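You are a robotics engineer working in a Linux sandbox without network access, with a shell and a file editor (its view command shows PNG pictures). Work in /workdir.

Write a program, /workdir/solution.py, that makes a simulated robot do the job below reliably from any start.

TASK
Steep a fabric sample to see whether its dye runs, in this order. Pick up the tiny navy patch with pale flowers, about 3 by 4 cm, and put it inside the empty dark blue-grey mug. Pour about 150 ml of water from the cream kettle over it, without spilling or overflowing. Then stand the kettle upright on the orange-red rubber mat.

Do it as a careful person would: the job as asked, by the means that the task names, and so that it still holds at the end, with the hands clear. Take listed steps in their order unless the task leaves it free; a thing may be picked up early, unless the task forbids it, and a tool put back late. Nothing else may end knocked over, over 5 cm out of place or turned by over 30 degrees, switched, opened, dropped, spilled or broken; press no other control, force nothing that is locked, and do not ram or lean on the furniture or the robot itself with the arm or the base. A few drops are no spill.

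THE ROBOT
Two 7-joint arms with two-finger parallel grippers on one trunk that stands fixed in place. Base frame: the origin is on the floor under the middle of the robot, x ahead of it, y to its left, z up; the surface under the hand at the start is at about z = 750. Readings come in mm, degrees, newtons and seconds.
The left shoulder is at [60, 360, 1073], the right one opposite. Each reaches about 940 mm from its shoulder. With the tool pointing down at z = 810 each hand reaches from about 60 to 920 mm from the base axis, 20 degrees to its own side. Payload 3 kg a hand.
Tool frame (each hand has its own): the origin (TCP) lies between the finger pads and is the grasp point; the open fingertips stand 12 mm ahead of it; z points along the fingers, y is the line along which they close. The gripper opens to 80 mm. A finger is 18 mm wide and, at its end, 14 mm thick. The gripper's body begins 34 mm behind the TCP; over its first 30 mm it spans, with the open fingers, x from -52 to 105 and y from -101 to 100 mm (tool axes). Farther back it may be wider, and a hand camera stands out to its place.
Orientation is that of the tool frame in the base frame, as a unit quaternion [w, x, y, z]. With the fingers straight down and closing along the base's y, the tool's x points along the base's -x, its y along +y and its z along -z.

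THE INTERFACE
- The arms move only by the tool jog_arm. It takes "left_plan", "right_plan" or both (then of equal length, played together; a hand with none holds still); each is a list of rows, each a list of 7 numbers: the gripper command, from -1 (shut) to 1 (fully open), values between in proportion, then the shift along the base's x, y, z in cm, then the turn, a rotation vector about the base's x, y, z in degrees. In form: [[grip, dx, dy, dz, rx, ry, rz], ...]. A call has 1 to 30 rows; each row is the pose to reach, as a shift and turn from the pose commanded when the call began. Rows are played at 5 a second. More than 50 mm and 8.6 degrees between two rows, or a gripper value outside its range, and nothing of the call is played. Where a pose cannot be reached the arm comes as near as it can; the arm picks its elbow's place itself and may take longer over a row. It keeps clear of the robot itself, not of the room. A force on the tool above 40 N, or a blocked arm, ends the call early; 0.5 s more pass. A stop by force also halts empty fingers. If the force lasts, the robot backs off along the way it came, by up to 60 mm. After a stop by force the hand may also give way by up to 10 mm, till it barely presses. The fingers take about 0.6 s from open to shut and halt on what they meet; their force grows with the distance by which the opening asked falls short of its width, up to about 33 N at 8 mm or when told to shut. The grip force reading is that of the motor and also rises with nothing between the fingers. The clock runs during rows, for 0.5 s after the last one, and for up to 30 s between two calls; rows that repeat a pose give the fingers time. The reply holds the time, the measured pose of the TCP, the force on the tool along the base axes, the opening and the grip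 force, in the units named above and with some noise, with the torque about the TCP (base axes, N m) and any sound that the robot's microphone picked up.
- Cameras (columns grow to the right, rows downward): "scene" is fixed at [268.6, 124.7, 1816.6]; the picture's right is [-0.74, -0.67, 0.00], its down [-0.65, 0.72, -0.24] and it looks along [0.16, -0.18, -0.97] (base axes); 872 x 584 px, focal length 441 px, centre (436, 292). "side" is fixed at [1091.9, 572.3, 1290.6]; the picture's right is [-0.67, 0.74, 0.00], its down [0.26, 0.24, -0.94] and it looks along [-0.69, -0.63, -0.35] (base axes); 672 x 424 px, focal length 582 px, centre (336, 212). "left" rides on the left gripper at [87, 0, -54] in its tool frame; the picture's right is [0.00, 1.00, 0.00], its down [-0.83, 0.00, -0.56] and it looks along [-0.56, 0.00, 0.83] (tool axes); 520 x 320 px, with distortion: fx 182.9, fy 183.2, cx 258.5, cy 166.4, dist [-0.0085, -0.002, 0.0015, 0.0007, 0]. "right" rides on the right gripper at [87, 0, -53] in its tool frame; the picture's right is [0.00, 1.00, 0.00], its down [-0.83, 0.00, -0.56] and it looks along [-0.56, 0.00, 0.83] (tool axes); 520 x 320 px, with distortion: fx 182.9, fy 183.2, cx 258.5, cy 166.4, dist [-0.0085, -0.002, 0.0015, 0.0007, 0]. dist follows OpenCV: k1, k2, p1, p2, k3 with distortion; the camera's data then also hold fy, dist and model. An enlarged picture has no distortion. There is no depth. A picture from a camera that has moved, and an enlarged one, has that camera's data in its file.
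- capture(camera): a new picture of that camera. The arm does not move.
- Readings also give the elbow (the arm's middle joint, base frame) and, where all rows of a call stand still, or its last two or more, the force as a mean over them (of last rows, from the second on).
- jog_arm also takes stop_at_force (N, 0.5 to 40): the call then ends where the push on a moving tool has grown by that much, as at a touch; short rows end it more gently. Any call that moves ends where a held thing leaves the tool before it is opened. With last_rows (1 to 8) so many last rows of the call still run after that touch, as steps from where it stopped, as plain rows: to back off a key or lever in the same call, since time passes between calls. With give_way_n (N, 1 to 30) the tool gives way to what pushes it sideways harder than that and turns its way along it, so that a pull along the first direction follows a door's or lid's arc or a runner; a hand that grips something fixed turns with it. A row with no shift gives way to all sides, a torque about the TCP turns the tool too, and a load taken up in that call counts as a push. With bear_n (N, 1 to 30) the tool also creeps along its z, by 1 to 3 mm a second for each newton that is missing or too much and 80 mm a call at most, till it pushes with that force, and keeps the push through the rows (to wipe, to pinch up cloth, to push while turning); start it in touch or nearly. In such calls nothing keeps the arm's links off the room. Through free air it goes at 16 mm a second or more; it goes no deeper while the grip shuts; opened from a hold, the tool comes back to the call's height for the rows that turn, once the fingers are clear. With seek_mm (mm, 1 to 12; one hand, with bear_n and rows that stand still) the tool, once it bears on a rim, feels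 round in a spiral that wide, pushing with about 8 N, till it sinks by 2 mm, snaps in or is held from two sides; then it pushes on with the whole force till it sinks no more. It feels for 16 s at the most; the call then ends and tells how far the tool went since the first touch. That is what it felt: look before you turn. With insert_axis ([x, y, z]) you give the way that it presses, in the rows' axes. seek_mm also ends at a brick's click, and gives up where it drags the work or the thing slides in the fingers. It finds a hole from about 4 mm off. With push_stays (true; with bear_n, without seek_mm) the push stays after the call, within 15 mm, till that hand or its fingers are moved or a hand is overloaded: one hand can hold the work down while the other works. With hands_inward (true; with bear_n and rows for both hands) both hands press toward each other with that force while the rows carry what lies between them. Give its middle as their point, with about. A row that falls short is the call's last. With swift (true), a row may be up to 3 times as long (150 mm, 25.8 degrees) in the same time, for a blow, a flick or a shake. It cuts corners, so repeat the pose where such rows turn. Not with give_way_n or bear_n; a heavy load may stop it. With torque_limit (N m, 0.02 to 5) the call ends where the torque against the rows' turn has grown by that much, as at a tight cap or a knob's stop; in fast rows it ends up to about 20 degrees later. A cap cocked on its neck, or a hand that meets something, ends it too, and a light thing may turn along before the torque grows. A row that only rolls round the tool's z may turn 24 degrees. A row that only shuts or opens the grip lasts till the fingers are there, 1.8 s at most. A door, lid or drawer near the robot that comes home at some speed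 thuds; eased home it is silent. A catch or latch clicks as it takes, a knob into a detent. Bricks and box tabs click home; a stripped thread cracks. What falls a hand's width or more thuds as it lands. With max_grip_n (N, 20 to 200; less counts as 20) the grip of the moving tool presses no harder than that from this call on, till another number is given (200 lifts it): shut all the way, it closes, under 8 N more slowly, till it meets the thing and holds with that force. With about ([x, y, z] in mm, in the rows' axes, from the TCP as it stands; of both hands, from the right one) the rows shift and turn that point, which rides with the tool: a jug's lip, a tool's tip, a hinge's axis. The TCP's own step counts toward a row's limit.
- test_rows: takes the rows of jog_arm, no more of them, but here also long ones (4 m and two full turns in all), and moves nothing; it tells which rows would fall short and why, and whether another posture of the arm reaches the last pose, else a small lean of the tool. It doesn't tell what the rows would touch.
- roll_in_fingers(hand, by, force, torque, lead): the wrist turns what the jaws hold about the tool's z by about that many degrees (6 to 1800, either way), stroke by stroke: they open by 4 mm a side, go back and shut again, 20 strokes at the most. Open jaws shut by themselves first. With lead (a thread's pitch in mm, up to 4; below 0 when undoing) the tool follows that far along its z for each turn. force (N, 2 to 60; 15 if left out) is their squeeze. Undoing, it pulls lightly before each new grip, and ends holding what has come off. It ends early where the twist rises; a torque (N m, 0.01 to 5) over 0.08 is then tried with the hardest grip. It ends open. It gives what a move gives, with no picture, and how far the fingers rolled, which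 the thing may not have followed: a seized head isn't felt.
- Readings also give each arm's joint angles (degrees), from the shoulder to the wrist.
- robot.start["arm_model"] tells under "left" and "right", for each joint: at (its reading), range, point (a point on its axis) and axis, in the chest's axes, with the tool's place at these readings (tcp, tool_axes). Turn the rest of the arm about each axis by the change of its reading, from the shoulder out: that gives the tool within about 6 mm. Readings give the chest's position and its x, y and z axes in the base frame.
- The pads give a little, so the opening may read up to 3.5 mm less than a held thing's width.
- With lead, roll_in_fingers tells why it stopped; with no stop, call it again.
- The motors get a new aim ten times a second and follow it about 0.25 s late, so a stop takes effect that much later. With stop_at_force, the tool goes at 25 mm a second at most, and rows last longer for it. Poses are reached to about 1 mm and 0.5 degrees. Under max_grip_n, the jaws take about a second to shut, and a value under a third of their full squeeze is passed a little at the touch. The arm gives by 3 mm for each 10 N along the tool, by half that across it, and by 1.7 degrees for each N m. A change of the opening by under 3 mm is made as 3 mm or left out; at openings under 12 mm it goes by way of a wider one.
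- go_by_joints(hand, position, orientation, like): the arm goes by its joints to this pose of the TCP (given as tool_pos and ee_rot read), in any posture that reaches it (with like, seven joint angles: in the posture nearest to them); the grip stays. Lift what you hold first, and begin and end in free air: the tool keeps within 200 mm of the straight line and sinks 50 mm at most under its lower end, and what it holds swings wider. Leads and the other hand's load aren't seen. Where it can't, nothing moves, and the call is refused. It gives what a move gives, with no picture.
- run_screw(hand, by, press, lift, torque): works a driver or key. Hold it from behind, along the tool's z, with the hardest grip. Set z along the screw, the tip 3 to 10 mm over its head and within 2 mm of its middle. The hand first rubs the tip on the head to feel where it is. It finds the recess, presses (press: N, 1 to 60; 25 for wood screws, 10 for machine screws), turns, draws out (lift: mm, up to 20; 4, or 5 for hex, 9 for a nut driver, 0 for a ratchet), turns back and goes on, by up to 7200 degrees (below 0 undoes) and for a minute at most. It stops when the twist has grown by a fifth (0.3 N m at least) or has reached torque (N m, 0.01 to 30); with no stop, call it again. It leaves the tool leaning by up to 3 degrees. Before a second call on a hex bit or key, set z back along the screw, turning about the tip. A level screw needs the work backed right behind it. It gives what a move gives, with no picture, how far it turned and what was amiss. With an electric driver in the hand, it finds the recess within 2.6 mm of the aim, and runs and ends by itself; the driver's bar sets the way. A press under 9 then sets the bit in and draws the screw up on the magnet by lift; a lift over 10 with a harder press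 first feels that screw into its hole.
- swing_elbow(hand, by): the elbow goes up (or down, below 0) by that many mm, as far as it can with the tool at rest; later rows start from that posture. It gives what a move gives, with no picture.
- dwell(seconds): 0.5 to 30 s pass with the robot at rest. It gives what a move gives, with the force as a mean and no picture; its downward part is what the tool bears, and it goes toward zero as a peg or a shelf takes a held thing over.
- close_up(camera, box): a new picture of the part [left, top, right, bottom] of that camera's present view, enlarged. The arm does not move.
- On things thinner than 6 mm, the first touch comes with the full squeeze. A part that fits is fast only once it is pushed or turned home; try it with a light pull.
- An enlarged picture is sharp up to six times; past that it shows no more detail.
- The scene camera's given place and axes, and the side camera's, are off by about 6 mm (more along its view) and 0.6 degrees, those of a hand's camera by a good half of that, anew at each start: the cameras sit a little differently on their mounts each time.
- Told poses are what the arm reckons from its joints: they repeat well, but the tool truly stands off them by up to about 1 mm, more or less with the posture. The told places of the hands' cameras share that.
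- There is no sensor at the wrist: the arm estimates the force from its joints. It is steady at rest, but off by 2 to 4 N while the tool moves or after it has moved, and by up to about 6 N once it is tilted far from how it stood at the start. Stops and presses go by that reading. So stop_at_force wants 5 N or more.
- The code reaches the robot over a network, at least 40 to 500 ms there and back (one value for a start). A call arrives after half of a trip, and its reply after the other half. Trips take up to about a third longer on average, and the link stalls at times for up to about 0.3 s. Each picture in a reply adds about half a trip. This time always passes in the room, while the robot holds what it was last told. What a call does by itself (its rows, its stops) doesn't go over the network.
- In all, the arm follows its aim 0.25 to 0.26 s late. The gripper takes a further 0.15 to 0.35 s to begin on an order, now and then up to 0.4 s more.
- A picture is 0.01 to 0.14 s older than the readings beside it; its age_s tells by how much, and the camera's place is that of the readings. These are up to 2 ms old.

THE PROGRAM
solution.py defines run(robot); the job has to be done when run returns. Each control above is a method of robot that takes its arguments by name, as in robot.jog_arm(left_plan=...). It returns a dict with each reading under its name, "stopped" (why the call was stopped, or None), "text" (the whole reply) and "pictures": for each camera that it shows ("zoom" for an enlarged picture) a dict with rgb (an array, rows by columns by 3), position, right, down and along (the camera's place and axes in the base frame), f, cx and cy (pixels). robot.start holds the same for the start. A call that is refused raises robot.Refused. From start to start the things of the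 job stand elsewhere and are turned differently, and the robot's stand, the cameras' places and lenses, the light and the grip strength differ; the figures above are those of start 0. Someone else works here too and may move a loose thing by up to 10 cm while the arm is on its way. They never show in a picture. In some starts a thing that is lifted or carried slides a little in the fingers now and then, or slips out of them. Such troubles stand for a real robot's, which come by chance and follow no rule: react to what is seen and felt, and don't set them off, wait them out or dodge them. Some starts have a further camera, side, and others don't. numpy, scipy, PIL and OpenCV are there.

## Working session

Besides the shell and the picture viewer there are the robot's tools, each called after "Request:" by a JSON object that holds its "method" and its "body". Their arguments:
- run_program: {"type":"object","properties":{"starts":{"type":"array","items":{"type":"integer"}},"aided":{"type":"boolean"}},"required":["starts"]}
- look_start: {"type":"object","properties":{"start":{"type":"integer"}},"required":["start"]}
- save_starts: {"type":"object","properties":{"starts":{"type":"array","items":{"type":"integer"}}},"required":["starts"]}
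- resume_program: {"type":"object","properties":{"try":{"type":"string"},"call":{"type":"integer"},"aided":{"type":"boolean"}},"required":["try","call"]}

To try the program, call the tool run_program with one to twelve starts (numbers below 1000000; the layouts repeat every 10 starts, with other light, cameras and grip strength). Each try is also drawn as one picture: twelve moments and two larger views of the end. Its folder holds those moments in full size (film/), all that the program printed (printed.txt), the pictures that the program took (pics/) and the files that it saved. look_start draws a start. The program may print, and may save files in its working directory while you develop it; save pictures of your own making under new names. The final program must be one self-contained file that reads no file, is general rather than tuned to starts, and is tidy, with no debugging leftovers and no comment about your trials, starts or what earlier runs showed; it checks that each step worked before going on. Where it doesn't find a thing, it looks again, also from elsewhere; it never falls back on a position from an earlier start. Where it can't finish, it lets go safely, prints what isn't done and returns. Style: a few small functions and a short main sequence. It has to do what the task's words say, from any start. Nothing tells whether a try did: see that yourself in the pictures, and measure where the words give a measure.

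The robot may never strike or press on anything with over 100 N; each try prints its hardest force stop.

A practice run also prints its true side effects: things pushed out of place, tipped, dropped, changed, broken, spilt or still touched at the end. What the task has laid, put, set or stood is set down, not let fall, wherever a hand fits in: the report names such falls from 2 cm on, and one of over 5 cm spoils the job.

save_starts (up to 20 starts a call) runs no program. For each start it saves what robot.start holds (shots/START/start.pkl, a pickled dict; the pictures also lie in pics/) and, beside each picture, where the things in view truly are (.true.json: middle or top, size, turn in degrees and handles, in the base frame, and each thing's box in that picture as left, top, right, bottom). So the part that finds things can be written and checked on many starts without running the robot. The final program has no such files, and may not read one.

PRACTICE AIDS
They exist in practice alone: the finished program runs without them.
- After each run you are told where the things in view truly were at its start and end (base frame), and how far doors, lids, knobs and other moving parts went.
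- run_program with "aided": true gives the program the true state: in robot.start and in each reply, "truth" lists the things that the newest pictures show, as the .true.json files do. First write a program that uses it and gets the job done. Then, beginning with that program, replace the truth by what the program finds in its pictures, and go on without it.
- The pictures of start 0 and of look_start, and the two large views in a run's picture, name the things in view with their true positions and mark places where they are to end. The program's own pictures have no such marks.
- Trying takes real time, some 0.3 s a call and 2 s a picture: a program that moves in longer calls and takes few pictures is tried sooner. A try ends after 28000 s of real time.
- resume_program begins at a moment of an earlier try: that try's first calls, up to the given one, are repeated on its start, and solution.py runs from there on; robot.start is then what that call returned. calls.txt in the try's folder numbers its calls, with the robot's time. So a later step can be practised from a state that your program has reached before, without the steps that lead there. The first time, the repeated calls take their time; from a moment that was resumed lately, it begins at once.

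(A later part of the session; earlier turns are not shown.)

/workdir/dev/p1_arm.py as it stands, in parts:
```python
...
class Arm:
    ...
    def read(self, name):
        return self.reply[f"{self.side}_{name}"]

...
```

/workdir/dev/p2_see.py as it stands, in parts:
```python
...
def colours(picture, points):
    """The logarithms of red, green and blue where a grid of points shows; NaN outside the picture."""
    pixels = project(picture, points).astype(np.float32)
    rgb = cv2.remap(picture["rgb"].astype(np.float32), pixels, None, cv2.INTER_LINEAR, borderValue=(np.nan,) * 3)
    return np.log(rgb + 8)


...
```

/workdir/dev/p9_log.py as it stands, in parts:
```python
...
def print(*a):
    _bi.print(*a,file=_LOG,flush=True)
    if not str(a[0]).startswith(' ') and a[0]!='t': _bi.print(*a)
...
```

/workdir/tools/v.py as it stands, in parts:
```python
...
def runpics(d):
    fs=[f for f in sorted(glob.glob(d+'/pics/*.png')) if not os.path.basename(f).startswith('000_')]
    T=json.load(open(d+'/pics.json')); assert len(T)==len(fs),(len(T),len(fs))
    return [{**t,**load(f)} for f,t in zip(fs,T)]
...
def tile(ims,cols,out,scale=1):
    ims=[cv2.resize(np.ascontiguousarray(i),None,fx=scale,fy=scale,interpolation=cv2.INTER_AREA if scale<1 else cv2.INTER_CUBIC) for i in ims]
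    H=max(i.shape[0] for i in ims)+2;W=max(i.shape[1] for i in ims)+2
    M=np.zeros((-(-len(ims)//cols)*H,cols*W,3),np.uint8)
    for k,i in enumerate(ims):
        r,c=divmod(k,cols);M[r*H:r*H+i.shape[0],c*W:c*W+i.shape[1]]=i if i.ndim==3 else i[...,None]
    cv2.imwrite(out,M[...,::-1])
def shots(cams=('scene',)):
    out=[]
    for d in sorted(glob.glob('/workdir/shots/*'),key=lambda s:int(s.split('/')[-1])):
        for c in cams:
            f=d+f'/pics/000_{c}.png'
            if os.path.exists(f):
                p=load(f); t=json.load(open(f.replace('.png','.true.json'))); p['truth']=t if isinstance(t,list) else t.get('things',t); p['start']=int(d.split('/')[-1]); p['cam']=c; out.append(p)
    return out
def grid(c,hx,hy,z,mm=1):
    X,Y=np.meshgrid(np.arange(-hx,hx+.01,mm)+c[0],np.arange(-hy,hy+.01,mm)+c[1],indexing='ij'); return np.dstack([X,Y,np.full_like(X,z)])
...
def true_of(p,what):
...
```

```bash
cd /workdir && cut -c1-250 runs/010_start20/log.txt | grep -v ' pic ' | grep -v 'test.*every row' | sed -n '1,62p' | grep -v 'grip r\|drop_in_mug r'; echo; grep 'turn_kettle' runs/010_start29/log.txt | head -8 | cut -c1-250
```

```text
1 1.9 put_patch_in_mug>locate>guesses>use>park>travel>swing r [380, -540, 1200] F [1, 0, 1] w 80.0 q [-29, -35, 0, 133, 0, 82, -29]
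3 2.9 put_patch_in_mug>locate>guesses>use>park>travel r [380, -540, 1200] F [1, 0, 1] w 80.0 q [-29, -35, 0, 133, 0, 82, -29]
4 4.9 put_patch_in_mug>locate>guesses>use>park>travel>swing l [379, 540, 1200] F [2, -5, 0] w 80.0 q [-29, -35, 0, 133, 0, 82, -29]
6 6.0 put_patch_in_mug>locate>guesses>use>park>travel l [380, 540, 1200] F [1, -4, 0] w 80.0 q [-29, -35, 0, 133, 0, 82, -29]
   FIND mug [0.94, 0.2, 0.12] ([787.0, -117.0], 0) err [2.8, 9.1]
8 10.8 put_patch_in_mug>locate>look>look_down>travel>swing r [745, -80, 1050] F [0, -1, 1] w 80.0 q [38, 32, -15, 82, -18, 59, -104]
10 12.1 put_patch_in_mug>locate>look>look_down>travel r [745, -80, 997] F [-1, 0, 0] w 80.0 q [38, 34, -14, 85, -19, 53, -102]
   FIND mug [0.89, 0.18, 0.17] ([784.0, -126.0], 0) err [0.2, 0.4]
   cloth 0.0
13 14.5 pick_patch>locate>guesses>use>park>travel>rise r [745, -80, 1051] F [1, 1, 0] w 80.0 q [37, 32, -14, 82, -19, 59, -104]
14 17.2 pick_patch>locate>guesses>use>park>travel>swing r [380, -540, 1200] F [1, 0, 2] w 80.0 q [-29, -35, 0, 133, 0, 82, -29]
16 18.3 put_patch_in_mug>pick_patch>locate>guesses>use>park>travel r [380, -540, 1200] F [1, 0, 2] w 80.0 q [-29, -35, 0, 133, 0, 82, -29]
   FIND patch [1.0, 0.0, 0.0] ([522.0, -219.0], 87) err [3.5, 11.0]
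18 22.3 pick_patch>locate>look>look_down>travel>swing r [481, -180, 1050] F [0, 0, 2] w 80.0 q [11, -18, 18, 144, -25, 48, -92]
20 24.3 put_patch_in_mug>pick_patch>locate>look>look_down>travel r [481, -181, 888] F [-1, -1, 1] w 80.0 q [6, 4, 20, 147, -53, 32, -65]
   FIND patch [1.0, 0.02, 0.0] ([520.0, -228.0], 90) err [1.0, 1.5]
23 28.4 put_patch_in_mug>pick_patch>travel>rise r [481, -181, 920] F [-1, 0, 0] w 50.0 q [6, -2, 21, 148, -45, 33, -72]
24 30.3 put_patch_in_mug>pick_patch>travel>swing r [520, -229, 920] F [0, 0, 1] w 50.0 q [1, 2, 15, 141, 0, 37, -74]
26 31.8 put_patch_in_mug>pick_patch>travel r [520, -228, 810] F [1, 1, 2] w 50.0 q [3, 19, 12, 141, -10, 21, -67]
   FIND patch [1.0, 0.0, 0.0] ([522.0, -228.0], 90) err [3.0, 2.0]
28 34.5 put_patch_in_mug>pick_patch r [520, -228, 769] F [1, 0, 3] w 50.0 q [5, 26, 9, 139, -13, 16, -65]
29 37.0 put_patch_in_mug>pick_patch r [520, -229, 763] F [1, -1, 2] w 50.0 q [5, 26, 8, 139, -14, 15, -64] stopped in row 9 (right hand): the force on the tool changed by as much as was asked; the commanded pose now lies on the row's line, as far alo
31 44.6 put_patch_in_mug>pick_patch>rise r [520, -229, 810] F [0, 0, 2] w 3.5 q [2, 19, 12, 141, -10, 21, -67]
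32 46.9 put_patch_in_mug>drop_in_mug>travel>rise r [520, -229, 1050] F [1, 1, 1] w 3.5 q [0, -11, 16, 134, 4, 57, -77]
33 50.0 put_patch_in_mug>drop_in_mug>travel>swing r [784, -126, 1050] F [1, 1, 1] w 3.5 q [16, 44, 2, 55, -2, 80, -99]
35 51.6 put_patch_in_mug>drop_in_mug>travel r [785, -126, 922] F [0, 0, 1] w 3.5 q [16, 49, 3, 67, -2, 64, -99]
   FIND mug [0.85, 0.23, 0.1] ([784.0, -125.0], 0) err [-0.0, 1.6]
46 67.4 put_patch_in_mug>drop_in_mug>rise r [784, -124, 922] F [1, 0, 1] w 37.5 q [17, 48, 2, 68, -1, 64, -99]
47 69.0 put_patch_in_mug>locate>look>look_down>travel>swing r [742, -88, 997] F [0, 1, 0] w 37.5 q [28, 33, -3, 86, -27, 55, -97]
49 70.0 put_patch_in_mug>locate>look>look_down>travel r [743, -88, 997] F [0, 1, 0] w 37.5 q [28, 33, -3, 86, -27, 55, -97]
   FIND mug [0.9, 0.36, 0.1] ([785.0, -125.0], 0) err [0.6, 1.0]
   cloth 0.222
52 72.5 take_kettle>locate>guesses>use>park>travel>rise r [743, -88, 1050] F [0, 1, 0] w 37.5 q [28, 30, -2, 83, -26, 60, -100]
53 75.2 take_kettle>locate>guesses>use>park>travel>swing r [380, -540, 1200] F [0, 1, 2] w 37.5 q [-29, -35, 0, 133, 0, 82, -29]
55 76.2 pour_water>take_kettle>locate>guesses>use>park>travel r [380, -540, 1200] F [0, 0, 2] w 37.5 q [-29, -35, 0, 133, 0, 82, -29]
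   FIND kettle [0.84, 0.4, -0.12] ([410.0, 242.0], 120) err [6.0, 6.3]
57 81.8 take_kettle>locate>look>look_down>travel>swing l [368, 205, 1144] F [1, -3, 1] w 80.0 q [41, -43, -2, 149, -27, 72, -91]
59 82.9 pour_water>take_kettle>locate>look>look_down>travel l [368, 205, 1144] F [1, -3, 1] w 80.0 q [41, -43, -2, 149, -27, 72, -90]
   FIND kettle [0.85] ([409.0, 233.0], 121) err [5.3, -3.2]
pour_water: no hand can turn the kettle
61 86.5 let_go>park>travel>swing l [380, 541, 1200] F [2, -3, 0] w 80.0 q [-29, -35, 0, 133, 0, 82, -29]
63 87.5 let_go>park>travel l [380, 540, 1200] F [2, -3, 1] w 80.0 q [-29, -35, 0, 133, 0, 82, -29]
64 90.3 take_kettle>locate>look>look_down>travel>swing l [366, 196, 1145] F [0, 0, -2] w 80.0 q [41, -43, -1, 149, -27, 71, -91]
66 91.3 pour_water>take_kettle>locate>look>look_down>travel l [366, 197, 1145] F [-1, -1, -2] w 80.0 q [41, -43, -1, 149, -27, 71, -91]
   FIND kettle [0.85] ([409.0, 233.0], 120) err [5.2, -3.1]
pour_water: no hand can turn the kettle
68 95.0 let_go>park>travel>swing l [380, 540, 1199] F [1, -4, 0] w 80.0 q [-29, -35, 0, 133, 0, 82, -29]
70 96.0 let_go>park>travel l [380, 540, 1200] F [1, -4, -1] w 80.0 q [-29, -35, 0, 133, 0, 82, -29]
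71 98.8 take_kettle>locate>look>look_down>travel>swing l [366, 197, 1145] F [0, -2, -1] w 80.0 q [42, -43, -1, 149, -27, 71, -91]
73 99.8 pour_water>take_kettle>locate>look>look_down>travel l [366, 197, 1145] F [1, -2, -1] w 80.0 q [42, -43, -1, 149, -27, 71, -91]
   FIND kettle [0.86] ([409.0, 232.0], 120) err [5.2, -3.4]

61 82.8 pour_water>take_kettle>turn_kettle>use>park>travel>swing l [380, 540, 1200] F [2, -1, 2] w 80.0 q [-29, -35, 0, 133, 0, 82, -29]
62 test pour_water>take_kettle>turn_kettle>use>park>travel every row is in reach
63 83.7 pour_water>take_kettle>turn_kettle>use>park>travel l [380, 540, 1200] F [1, 0, 0] w 80.0 q [-29, -35, 0, 133, 0, 82, -29]
64 88.0 pour_water>take_kettle>turn_kettle>travel>swing r [207, 399, 1050] F [0, 0, -1] w 38.2 q [85, 51, -13, 44, 10, 86, 91]
65 test pour_water>take_kettle>turn_kettle>travel every row is in reach
66 89.0 pour_water>take_kettle>turn_kettle>travel r [207, 399, 1051] F [-1, 0, -2] w 38.2 q [85, 51, -13, 45, 10, 86, 91]
67 test pour_water>take_kettle>turn_kettle right hand would fall short: row 1, 2, 3, 4, 5, 6, 7, 8, 9, 10 (row 1: the arm would meet the other arm; short by 105.0 mm and 0.0 degrees; another po
75 103.2 pour_water>take_kettle>turn_kettle>use>park>travel>swing l [380, 540, 1200] F [2, 0, 2] w 80.0 q [-29, -35, 0, 133, 0, 82, -30]
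```

```bash
cd /workdir && cut -c1-200 runs/010_start24/log.txt | grep -v ' pic ' | grep -v 'test.*every row' | sed -n '38,220p' | grep -v 'tilt_to r\|  rim\|  step\|^t '; grep -h '  rim\|  step\|^t ' runs/010_start24/log.txt | paste - - - | cut -c1-120
```

```text
45 66.5 put_patch_in_mug>drop_in_mug>grip r [784, -132, 864] F [0, 0, -1] w 38.1 q [17, 52, 1, 69, -1, 59, -99]
46 67.7 put_patch_in_mug>drop_in_mug>rise r [783, -133, 922] F [1, 3, 0] w 38.1 q [16, 48, 2, 68, -2, 64, -99]
47 69.2 put_patch_in_mug>locate>look>look_down>travel>swing r [744, -93, 997] F [1, 0, 0] w 38.1 q [26, 33, 0, 86, -29, 55, -96]
49 70.4 put_patch_in_mug>locate>look>look_down>travel r [744, -93, 997] F [1, 0, -1] w 38.1 q [26, 33, 0, 86, -28, 55, -96]
   FIND mug [0.81, 0.35, 0.1] ([785.0, -130.0], 0) err [1.4, -4.1]
   cloth 0.158
52 72.9 take_kettle>locate>guesses>use>park>travel>rise r [744, -93, 1051] F [2, 1, -2] w 38.1 q [26, 30, 1, 83, -27, 60, -99]
53 75.7 take_kettle>locate>guesses>use>park>travel>swing r [379, -540, 1200] F [2, 2, 0] w 38.1 q [-29, -35, 0, 133, 0, 82, -29]
55 76.8 pour_water>take_kettle>locate>guesses>use>park>travel r [380, -540, 1200] F [2, 2, 0] w 38.1 q [-29, -35, 0, 133, 0, 82, -29]
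   FIND kettle [0.75, -0.33] ([393.0, 344.0], -169) err [10.0, -0.6]
57 81.4 take_kettle>locate>look>look_down>travel>swing l [363, 296, 1145] F [0, 1, 0] w 80.0 q [28, -50, -1, 153, -27, 76, -89]
59 82.5 pour_water>take_kettle>locate>look>look_down>travel l [363, 296, 1145] F [0, 1, 0] w 80.0 q [28, -50, -1, 153, -27, 76, -89]
   FIND kettle [0.74, 0.18] ([389.0, 345.0], -167) err [6.2, 1.1]
61 go_by_joints REFUSED it found no way there; nothing moved
62 86.5 pour_water>take_kettle>turn_kettle>use>park>travel>swing l [380, 540, 1200] F [-1, 0, -1] w 80.0 q [-29, -35, 0, 133, 0, 82, -29]
64 87.6 pour_water>take_kettle>turn_kettle>use>park>travel l [380, 540, 1200] F [-1, 1, -1] w 80.0 q [-29, -35, 0, 133, 0, 82, -29]
65 91.6 pour_water>take_kettle>turn_kettle>travel>swing r [308, 326, 1050] F [0, 1, 0] w 38.1 q [71, 35, -1, 70, 0, 74, 57]
67 92.7 pour_water>take_kettle>turn_kettle>travel r [308, 326, 1050] F [0, 1, 0] w 38.1 q [71, 35, -1, 70, 0, 74, 57]
turn right 0 84
   stands 0.8 [ 4.2 -1.7  0.   0.   0.   0.2]
70 94.7 pour_water>take_kettle>turn_kettle r [307, 326, 979] F [0, 0, 1] w 38.1 q [71, 38, -1, 77, 0, 65, 57]
71 97.2 pour_water>take_kettle>turn_kettle r [307, 327, 934] F [2, 1, 0] w 38.1 q [69, 40, 2, 80, -2, 60, 58]
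72 99.4 pour_water>take_kettle>turn_kettle>grip r [307, 326, 934] F [1, -1, 0] w 23.7 q [69, 40, 2, 80, -2, 60, 58]
73 103.9 pour_water>take_kettle>turn_kettle r [401, 262, 934] F [0, 2, -7] w 23.7 q [49, 37, 15, 86, -11, 58, -30]
74 106.9 pour_water>take_kettle>turn_kettle>grip r [401, 262, 934] F [0, 1, 0] w 80.0 q [49, 37, 15, 86, -11, 58, -30]
75 108.5 pour_water>take_kettle>turn_kettle>rise r [401, 261, 1050] F [0, 0, -1] w 80.0 q [48, 32, 17, 78, -9, 72, -32]
76 111.8 take_kettle>locate>look>use>park>travel>swing r [380, -540, 1200] F [1, 1, 1] w 80.0 q [-29, -35, 0, 133, 0, 82, -29]
78 112.9 pour_water>take_kettle>locate>look>use>park>travel r [380, -540, 1200] F [1, 1, 1] w 80.0 q [-29, -35, 0, 133, 0, 82, -29]
79 115.5 take_kettle>locate>look>look_down>travel>swing l [359, 298, 1145] F [-2, 0, -1] w 80.0 q [28, -51, -1, 154, -27, 76, -89]
81 116.7 pour_water>take_kettle>locate>look>look_down>travel l [359, 298, 1145] F [-2, 0, -1] w 80.0 q [28, -51, -1, 154, -27, 76, -89]
   FIND kettle [0.72, 0.19] ([390.0, 345.0], -81) err [-1.8, 6.0]
83 120.5 pour_water>take_kettle>use>park>travel>swing l [380, 540, 1200] F [0, 0, -1] w 80.0 q [-29, -35, 0, 133, 0, 82, -29]
85 121.6 pour_water>take_kettle>use>park>travel l [380, 540, 1200] F [0, 0, -2] w 80.0 q [-29, -35, 0, 133, 0, 82, -29]
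86 123.3 pour_water>take_kettle>grip r [380, -540, 1200] F [0, 0, 0] w 80.0 q [-29, -35, 0, 133, 0, 82, -29]
87 126.6 pour_water>take_kettle>swing r [418, 157, 1058] F [4, -4, -1] w 80.0 q [-28, 43, 80, 126, 98, 35, 25]
88 127.5 pour_water>take_kettle r [418, 157, 1058] F [4, -5, -1] w 80.0 q [-28, 43, 80, 126, 98, 35, 25]
   stands 0.72 [-4.6  1.1  0.   0.   0.  -1.4]
90 129.8 pour_water>take_kettle r [413, 186, 898] F [2, -3, 2] w 80.0 q [-11, 60, 61, 117, 98, 38, 9]
   stands 0.75 [-8.9  2.2  0.   0.   0.  -1.6]
92 133.5 pour_water>take_kettle r [406, 244, 898] F [2, -6, 2] w 80.0 q [-2, 64, 61, 108, 100, 34, 8]
93 135.8 pour_water>take_kettle>grip r [406, 245, 898] F [4, -4, 0] w 0.0 q [-2, 64, 61, 108, 100, 34, 8]
94 137.7 pour_water>take_kettle r [405, 245, 927] F [3, -4, -14] w 0.0 q [-4, 61, 63, 110, 101, 33, 9]
   stands 0.75 [-6.6  2.3  0.   0.   0.  -0.3]
96 140.5 pour_water>take_kettle r [404, 245, 1047] F [2, -3, -15] w 0.0 q [-10, 49, 73, 113, 104, 29, 20]
97 146.2 pour_water>watch_mug r [644, -168, 1044] F [2, -3, -14] w 0.0 q [-59, 40, 68, 121, 73, 56, 43]
98 149.7 pour_water>watch_mug r [734, -323, 1044] F [2, -3, -14] w 0.0 q [-59, 47, 57, 102, 62, 64, 53]
99 153.2 pour_water>watch_mug>swing l [709, -21, 1015] F [0, 1, -1] w 80.0 q [4, 31, 32, 99, 102, 12, 53]
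   FIND mug [0.81, 0.22, 0.13] ([785.0, -127.0], 0) err [1.0, -0.9]
   stands 0.89 [-10.6   1.7  -0.   -0.    0.    0. ]
   stands 0.86 [-5.5  1.8  0.  -0.  -0.   0.2]
151 192.9 pour_water r [754, -244, 1040] F [0, 1, -12] w 0.0 q [-3, 27, 12, 88, 5, 62, 111]
152 195.7 pour_water r [755, -244, 1040] F [0, 0, -12] w 0.0 q [-3, 27, 12, 87, 5, 62, 111]
settled 153 tilt 82 pictures 34
156 206.0 stand_kettle_on_mat>locate>guesses>use>park>travel>rise l [709, -21, 1050] F [0, 2, -1] w 80.0 q [5, 28, 32, 100, 94, 12, 63]
157 209.1 stand_kettle_on_mat>locate>guesses>use>park>travel>swing l [380, 540, 1200] F [0, 0, -1] w 80.0 q [-29, -35, -1, 133, 0, 82, -29]
159 210.2 stand_kettle_on_mat>locate>guesses>use>park>travel l [380, 540, 1200] F [0, 0, -1] w 80.0 q [-29, -35, -1, 133, 0, 82, -29]
   FIND mat [1.07] ([377.0, -59.0], 0) err [7.0, 1.0]
161 214.0 stand_kettle_on_mat>locate>look>look_down>travel>swing l [322, -67, 1190] F [0, 1, -1] w 80.0 q [54, -16, 12, 122, -22, 67, -100]
163 215.1 stand_kettle_on_mat>locate>look>look_down>travel l [322, -66, 1191] F [0, 0, -1] w 80.0 q [53, -17, 12, 122, -22, 67, -100]
   FIND mat [] None err None
165 217.3 locate>guesses>look>look_down>travel>swing l [344, -250, 1114] F [-1, 2, 0] w 80.0 q [81, 16, -12, 95, -23, 62, -102]
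167 218.5 stand_kettle_on_mat>locate>guesses>look>look_down>travel l [344, -249, 1115] F [-1, 2, 0] w 80.0 q [81, 16, -12, 95, -23, 62, -102]
   FIND mat [] None err None
169 221.1 locate>guesses>look>look_down>travel>swing l [345, -13, 1115] F [1, 0, 0] w 80.0 q [39, -20, 20, 136, -20, 56, -99]
171 222.4 stand_kettle_on_mat>locate>guesses>look>look_down>travel l [346, -13, 1115] F [1, 0, 0] w 80.0 q [39, -20, 20, 136, -20, 56, -99]
   FIND mat [0.48, 0.41] ([372.0, -60.0], 0) err [2.0, -0.0]
173 224.2 stand_kettle_on_mat>locate>look>look_down>travel>swing l [316, -67, 1191] F [1, 1, -1] w 80.0 q [54, -17, 12, 123, -22, 67, -101]
175 225.4 stand_kettle_on_mat>locate>look>look_down>travel l [316, -67, 1190] F [1, 1, -1] w 80.0 q [54, -17, 12, 123, -22, 67, -101]
   FIND mat [0.32] ([372.0, -55.0], 180) err [2.0, 5.0]
177 229.7 stand_kettle_on_mat r [414, -145, 1049] F [3, -2, -10] w 0.0 q [-39, 5, 41, 140, 69, 101, 34]
178 231.8 stand_kettle_on_mat r [414, -145, 944] F [1, -3, -11] w 0.0 q [-37, 24, 39, 138, 61, 87, 26]
   FIND mat [] None err None
180 233.5 stand_kettle_on_mat>set_kettle_down r [414, -144, 916] F [2, -3, -10] w 0.0 q [-35, 29, 37, 137, 59, 84, 25]
   rim 0.91 [-2.3  2.3  5.7]	   step 0.008 h 21.75	t 159.2 tilt 50 ml 0 gain 0.0
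   rim 0.9 [-2.4  2.3  5.6]	   step 0.013 h 7.25	t 161.3 tilt 52 ml 0 gain 0.0
   rim 0.88 [-2.3  2.4  4.8]	   step 0.008 h 28.25	t 162.6 tilt 54 ml 0 gain 0.0
   rim 0.83 [-1.9  1.6  3. ]	   step 0.01 h 28.75	t 164.0 tilt 56 ml 0 gain 0.0
   rim 0.78 [-2.3  2.7  6.5]	   step 0.008 h 36.25	t 165.4 tilt 58 ml 0 gain 0.0
   rim 0.78 [-2.6  2.6  7. ]	   step 0.01 h 10.25	t 166.8 tilt 60 ml 0 gain 0.0
   rim 0.81 [-2.4  2.7  6.2]	   step 0.006 h 37.25	t 168.1 tilt 62 ml 0 gain 0.0
   rim 0.79 [-2.4  2.5  6. ]	   step 0.009 h 12.75	t 169.5 tilt 64 ml 0 gain 0.0
   rim 0.79 [-2.2  2.6  6. ]	   step 0.008 h 39.75	t 170.8 tilt 66 ml 0 gain 0.0
   rim 0.79 [-2.4  2.5  5.5]	   step 0.008 h 32.25	t 172.2 tilt 68 ml 0 gain 0.0
   rim 0.77 [-2.5  2.5  6.6]	   step 0.007 h 32.75	t 173.6 tilt 70 ml 0 gain 0.0
   rim 0.8 [-1.8  1.5  2.5]	   step 0.009 h 5.25	t 175.1 tilt 72 ml 0 gain 0.0
   rim 0.8 [-1.7  1.5  2.3]	   step 0.012 h 40.75	t 177.1 tilt 74 ml 0 gain 0.0
   rim 0.82 [-2.4  2.3  5.2]	   step 0.039 h 4.75	t 178.4 tilt 76 ml 0 gain 0.0
   rim 0.79 [-2.7  2.4  5.7]	   step 0.112 h 22.75	t 180.5 tilt 78 ml 48 gain 24.0
   rim 0.8 [-2.4  2.9  6.7]	   step 0.146 h 26.25	t 180.5 tilt 78 ml 56 gain 28.1
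   rim 0.8 [-2.5  2.5  5.9]	   step 0.132 h 28.25	t 180.5 tilt 78 ml 61 gain 6.5
   rim 0.8 [-2.4  2.4  5.6]	   step 0.135 h 30.75	t 180.5 tilt 78 ml 67 gain 5.5
   rim 0.79 [-2.5  2.4  5.3]	   step 0.136 h 33.25	t 180.5 tilt 78 ml 74 gain 6.2
   rim 0.8 [-2.6  2.5  5.9]	   step 0.144 h 33.75	t 180.5 tilt 78 ml 75 gain 3.8
   rim 0.8 [-2.5  2.7  6.1]	   step 0.146 h 41.25	t 184.9 tilt 79 ml 94 gain 10.5
   rim 0.81 [-2.5  2.8  6.2]	   step 0.149 h 43.75	t 184.9 tilt 79 ml 101 gain 13.2
   rim 0.8 [-2.5  2.8  6.1]	   step 0.152 h 43.75	t 184.9 tilt 79 ml 101 gain 3.4
   rim 0.8 [-2.4  2.6  5.7]	   step 0.145 h 47.25	t 187.2 tilt 80 ml 111 gain 4.9
   rim 0.8 [-2.9  2.8  6.8]	   step 0.137 h 52.75	t 188.8 tilt 81 ml 127 gain 12.8
   rim 0.79 [-2.6  2.7  6.5]	   step 0.147 h 54.25	t 188.8 tilt 81 ml 131 gain 10.2
   rim 0.8 [-2.8  3.   6.6]	   step 0.146 h 57.25	t 188.8 tilt 81 ml 140 gain 6.8
   rim 0.8 [-2.6  2.7  6. ]	   step 0.14 h 57.25	t 188.8 tilt 81 ml 140 gain 4.5
   rim 0.8 [-2.8  2.9  7. ]	   step 0.132 h 61.25	t 191.3 tilt 82 ml 153 gain 6.2
   rim 0.77 [-2.7  2.7  6.3]	   step 0.159 h 61.25	
```

```bash
cd /workdir && sed -n '/FIND kettle/,$p' runs/010_start29/log.txt | head -16 | cut -c1-200; sed -n '/^29 /,/^31 /p' runs/010_start20/log.txt | cut -c1-330; cat > /tmp/t.py <<'EOF'
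exec(open('/workdir/tools/v.py').read())
ims=[]
for r in ('010_start23','010_start24'):
  for p in runpics('runs/'+r):
    if 'stand_kettle' in p['who'] and p['cam']=='left':
        c=colours(p,grid((370,-60),110,50,756,2)).reshape(-1,3); m=np.nanmedian(c,0); print(r,p['file'][-8:],np.exp(m).round()-8,'r-g %.2f g-b %.2f'%(m[0]-m[1],m[1]-m[2]))
        ims.append(p['rgb'])
tile(ims[-8:],4,'view/a.png',.75)
R=[];W=[]
for p in shots(('scene','left','right')):
    t=true_of(p,'mat')
    if t is None: continue
    c=colours(p,grid(t[:2,3],100,40,756,2)).reshape(-1,3); c=c[c[:,0]-c[:,1]>.3]
    w=colours(p,grid(t[:2,3]+[0,-150],100,40,756,2)).reshape(-1,3); w=w[w[:,0]-w[:,2]>.4]
    if len(c)>500: R.append(np.median(c,0))
    if len(w)>500: W.append(np.median(w,0))
for A in (R,W):
    A=np.array(A); print(len(A),'r-g',np.percentile(A[:,0]-A[:,1],[0,10,50,90,100]).round(2),'g-b',np.percentile(A[:,1]-A[:,2],[0,10,50,90,100]).round(2),'g',np.exp(np.percentile(A[:,1],[0,10,50,90,100])).round(),'diff',np.percentile(A[:,0]-2*A[:,1]+A[:,2],[0,10,50,90,100]).round(2))
EOF
python /tmp/t.py
```

```text
   FIND kettle [0.89] ([279.0, 369.0], 76) err [-14.5, -5.8]
57 77.1 take_kettle>locate>look>look_down>travel>swing l [253, 319, 1145] F [0, -1, -1] w 80.0 q [46, -73, -4, 160, -28, 99, -75]
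58 test pour_water>take_kettle>locate>look>look_down>travel every row is in reach
59 78.1 pour_water>take_kettle>locate>look>look_down>travel l [253, 319, 1145] F [0, -1, -1] w 80.0 q [46, -73, -4, 160, -28, 99, -75]
60 pic 10 left pour_water>take_kettle>locate>look None
   FIND kettle [0.88, 0.63, 0.51] ([288.0, 377.0], 165) err [-5.0, 2.5]
61 82.8 pour_water>take_kettle>turn_kettle>use>park>travel>swing l [380, 540, 1200] F [2, -1, 2] w 80.0 q [-29, -35, 0, 133, 0, 82, -29]
62 test pour_water>take_kettle>turn_kettle>use>park>travel every row is in reach
63 83.7 pour_water>take_kettle>turn_kettle>use>park>travel l [380, 540, 1200] F [1, 0, 0] w 80.0 q [-29, -35, 0, 133, 0, 82, -29]
64 88.0 pour_water>take_kettle>turn_kettle>travel>swing r [207, 399, 1050] F [0, 0, -1] w 38.2 q [85, 51, -13, 44, 10, 86, 91]
65 test pour_water>take_kettle>turn_kettle>travel every row is in reach
66 89.0 pour_water>take_kettle>turn_kettle>travel r [207, 399, 1051] F [-1, 0, -2] w 38.2 q [85, 51, -13, 45, 10, 86, 91]
67 test pour_water>take_kettle>turn_kettle right hand would fall short: row 1, 2, 3, 4, 5, 6, 7, 8, 9, 10 (row 1: the arm would meet the other arm; short by 105.0 mm and 0.0 degrees; another po
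pour_water: no hand can turn the kettle
68 93.8 let_go>park>travel>swing r [379, -540, 1200] F [1, 0, 0] w 38.2 q [-29, -35, 0, 133, 0, 82, -29]
69 test let_go>park>travel every row is in reach
29 37.0 put_patch_in_mug>pick_patch r [520, -229, 763] F [1, -1, 2] w 50.0 q [5, 26, 8, 139, -14, 15, -64] stopped in row 9 (right hand): the force on the tool changed by as much as was asked; the commanded pose now lies on the row's line, as far along as the tool got
30 43.5 put_patch_in_mug>pick_patch>grip r [520, -229, 763] F [1, 0, 2] w 3.5 q [5, 26, 8, 139, -13, 15, -64]
31 44.6 put_patch_in_mug>pick_patch>rise r [520, -229, 810] F [0, 0, 2] w 3.5 q [2, 19, 12, 141, -10, 21, -67]
010_start23 191_left [210. 110.  83.] r-g 0.62 g-b 0.26
010_start23 195_left [68. 68. 63.] r-g 0.01 g-b 0.06
010_start23 206_left [70. 68. 61.] r-g 0.02 g-b 0.11
010_start23 207_left [69. 68. 60.] r-g 0.02 g-b 0.11
010_start24 191_left [165.  76.  50.] r-g 0.73 g-b 0.36
010_start24 195_left [158.  72.  47.] r-g 0.74 g-b 0.37
010_start24 200_left [174.  80.  54.] r-g 0.73 g-b 0.36
010_start24 204_left [173.  79.  53.] r-g 0.73 g-b 0.36
010_start24 207_left [56. 48. 41.] r-g 0.12 g-b 0.14
010_start24 218_left [58. 49. 40.] r-g 0.13 g-b 0.18
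010_start24 219_left [62. 53. 44.] r-g 0.13 g-b 0.17
54 r-g [0.55 0.59 0.63 0.67 0.78] g-b [0.22 0.24 0.28 0.31 0.37] g [ 73.  82.  93. 106. 110.] diff [0.32 0.33 0.35 0.38 0.42]
55 r-g [0.21 0.24 0.27 0.32 0.43] g-b [0.35 0.38 0.43 0.48 0.53] g [61. 70. 77. 88. 94.] diff [-0.21 -0.18 -0.16 -0.12 -0.1 ]
```

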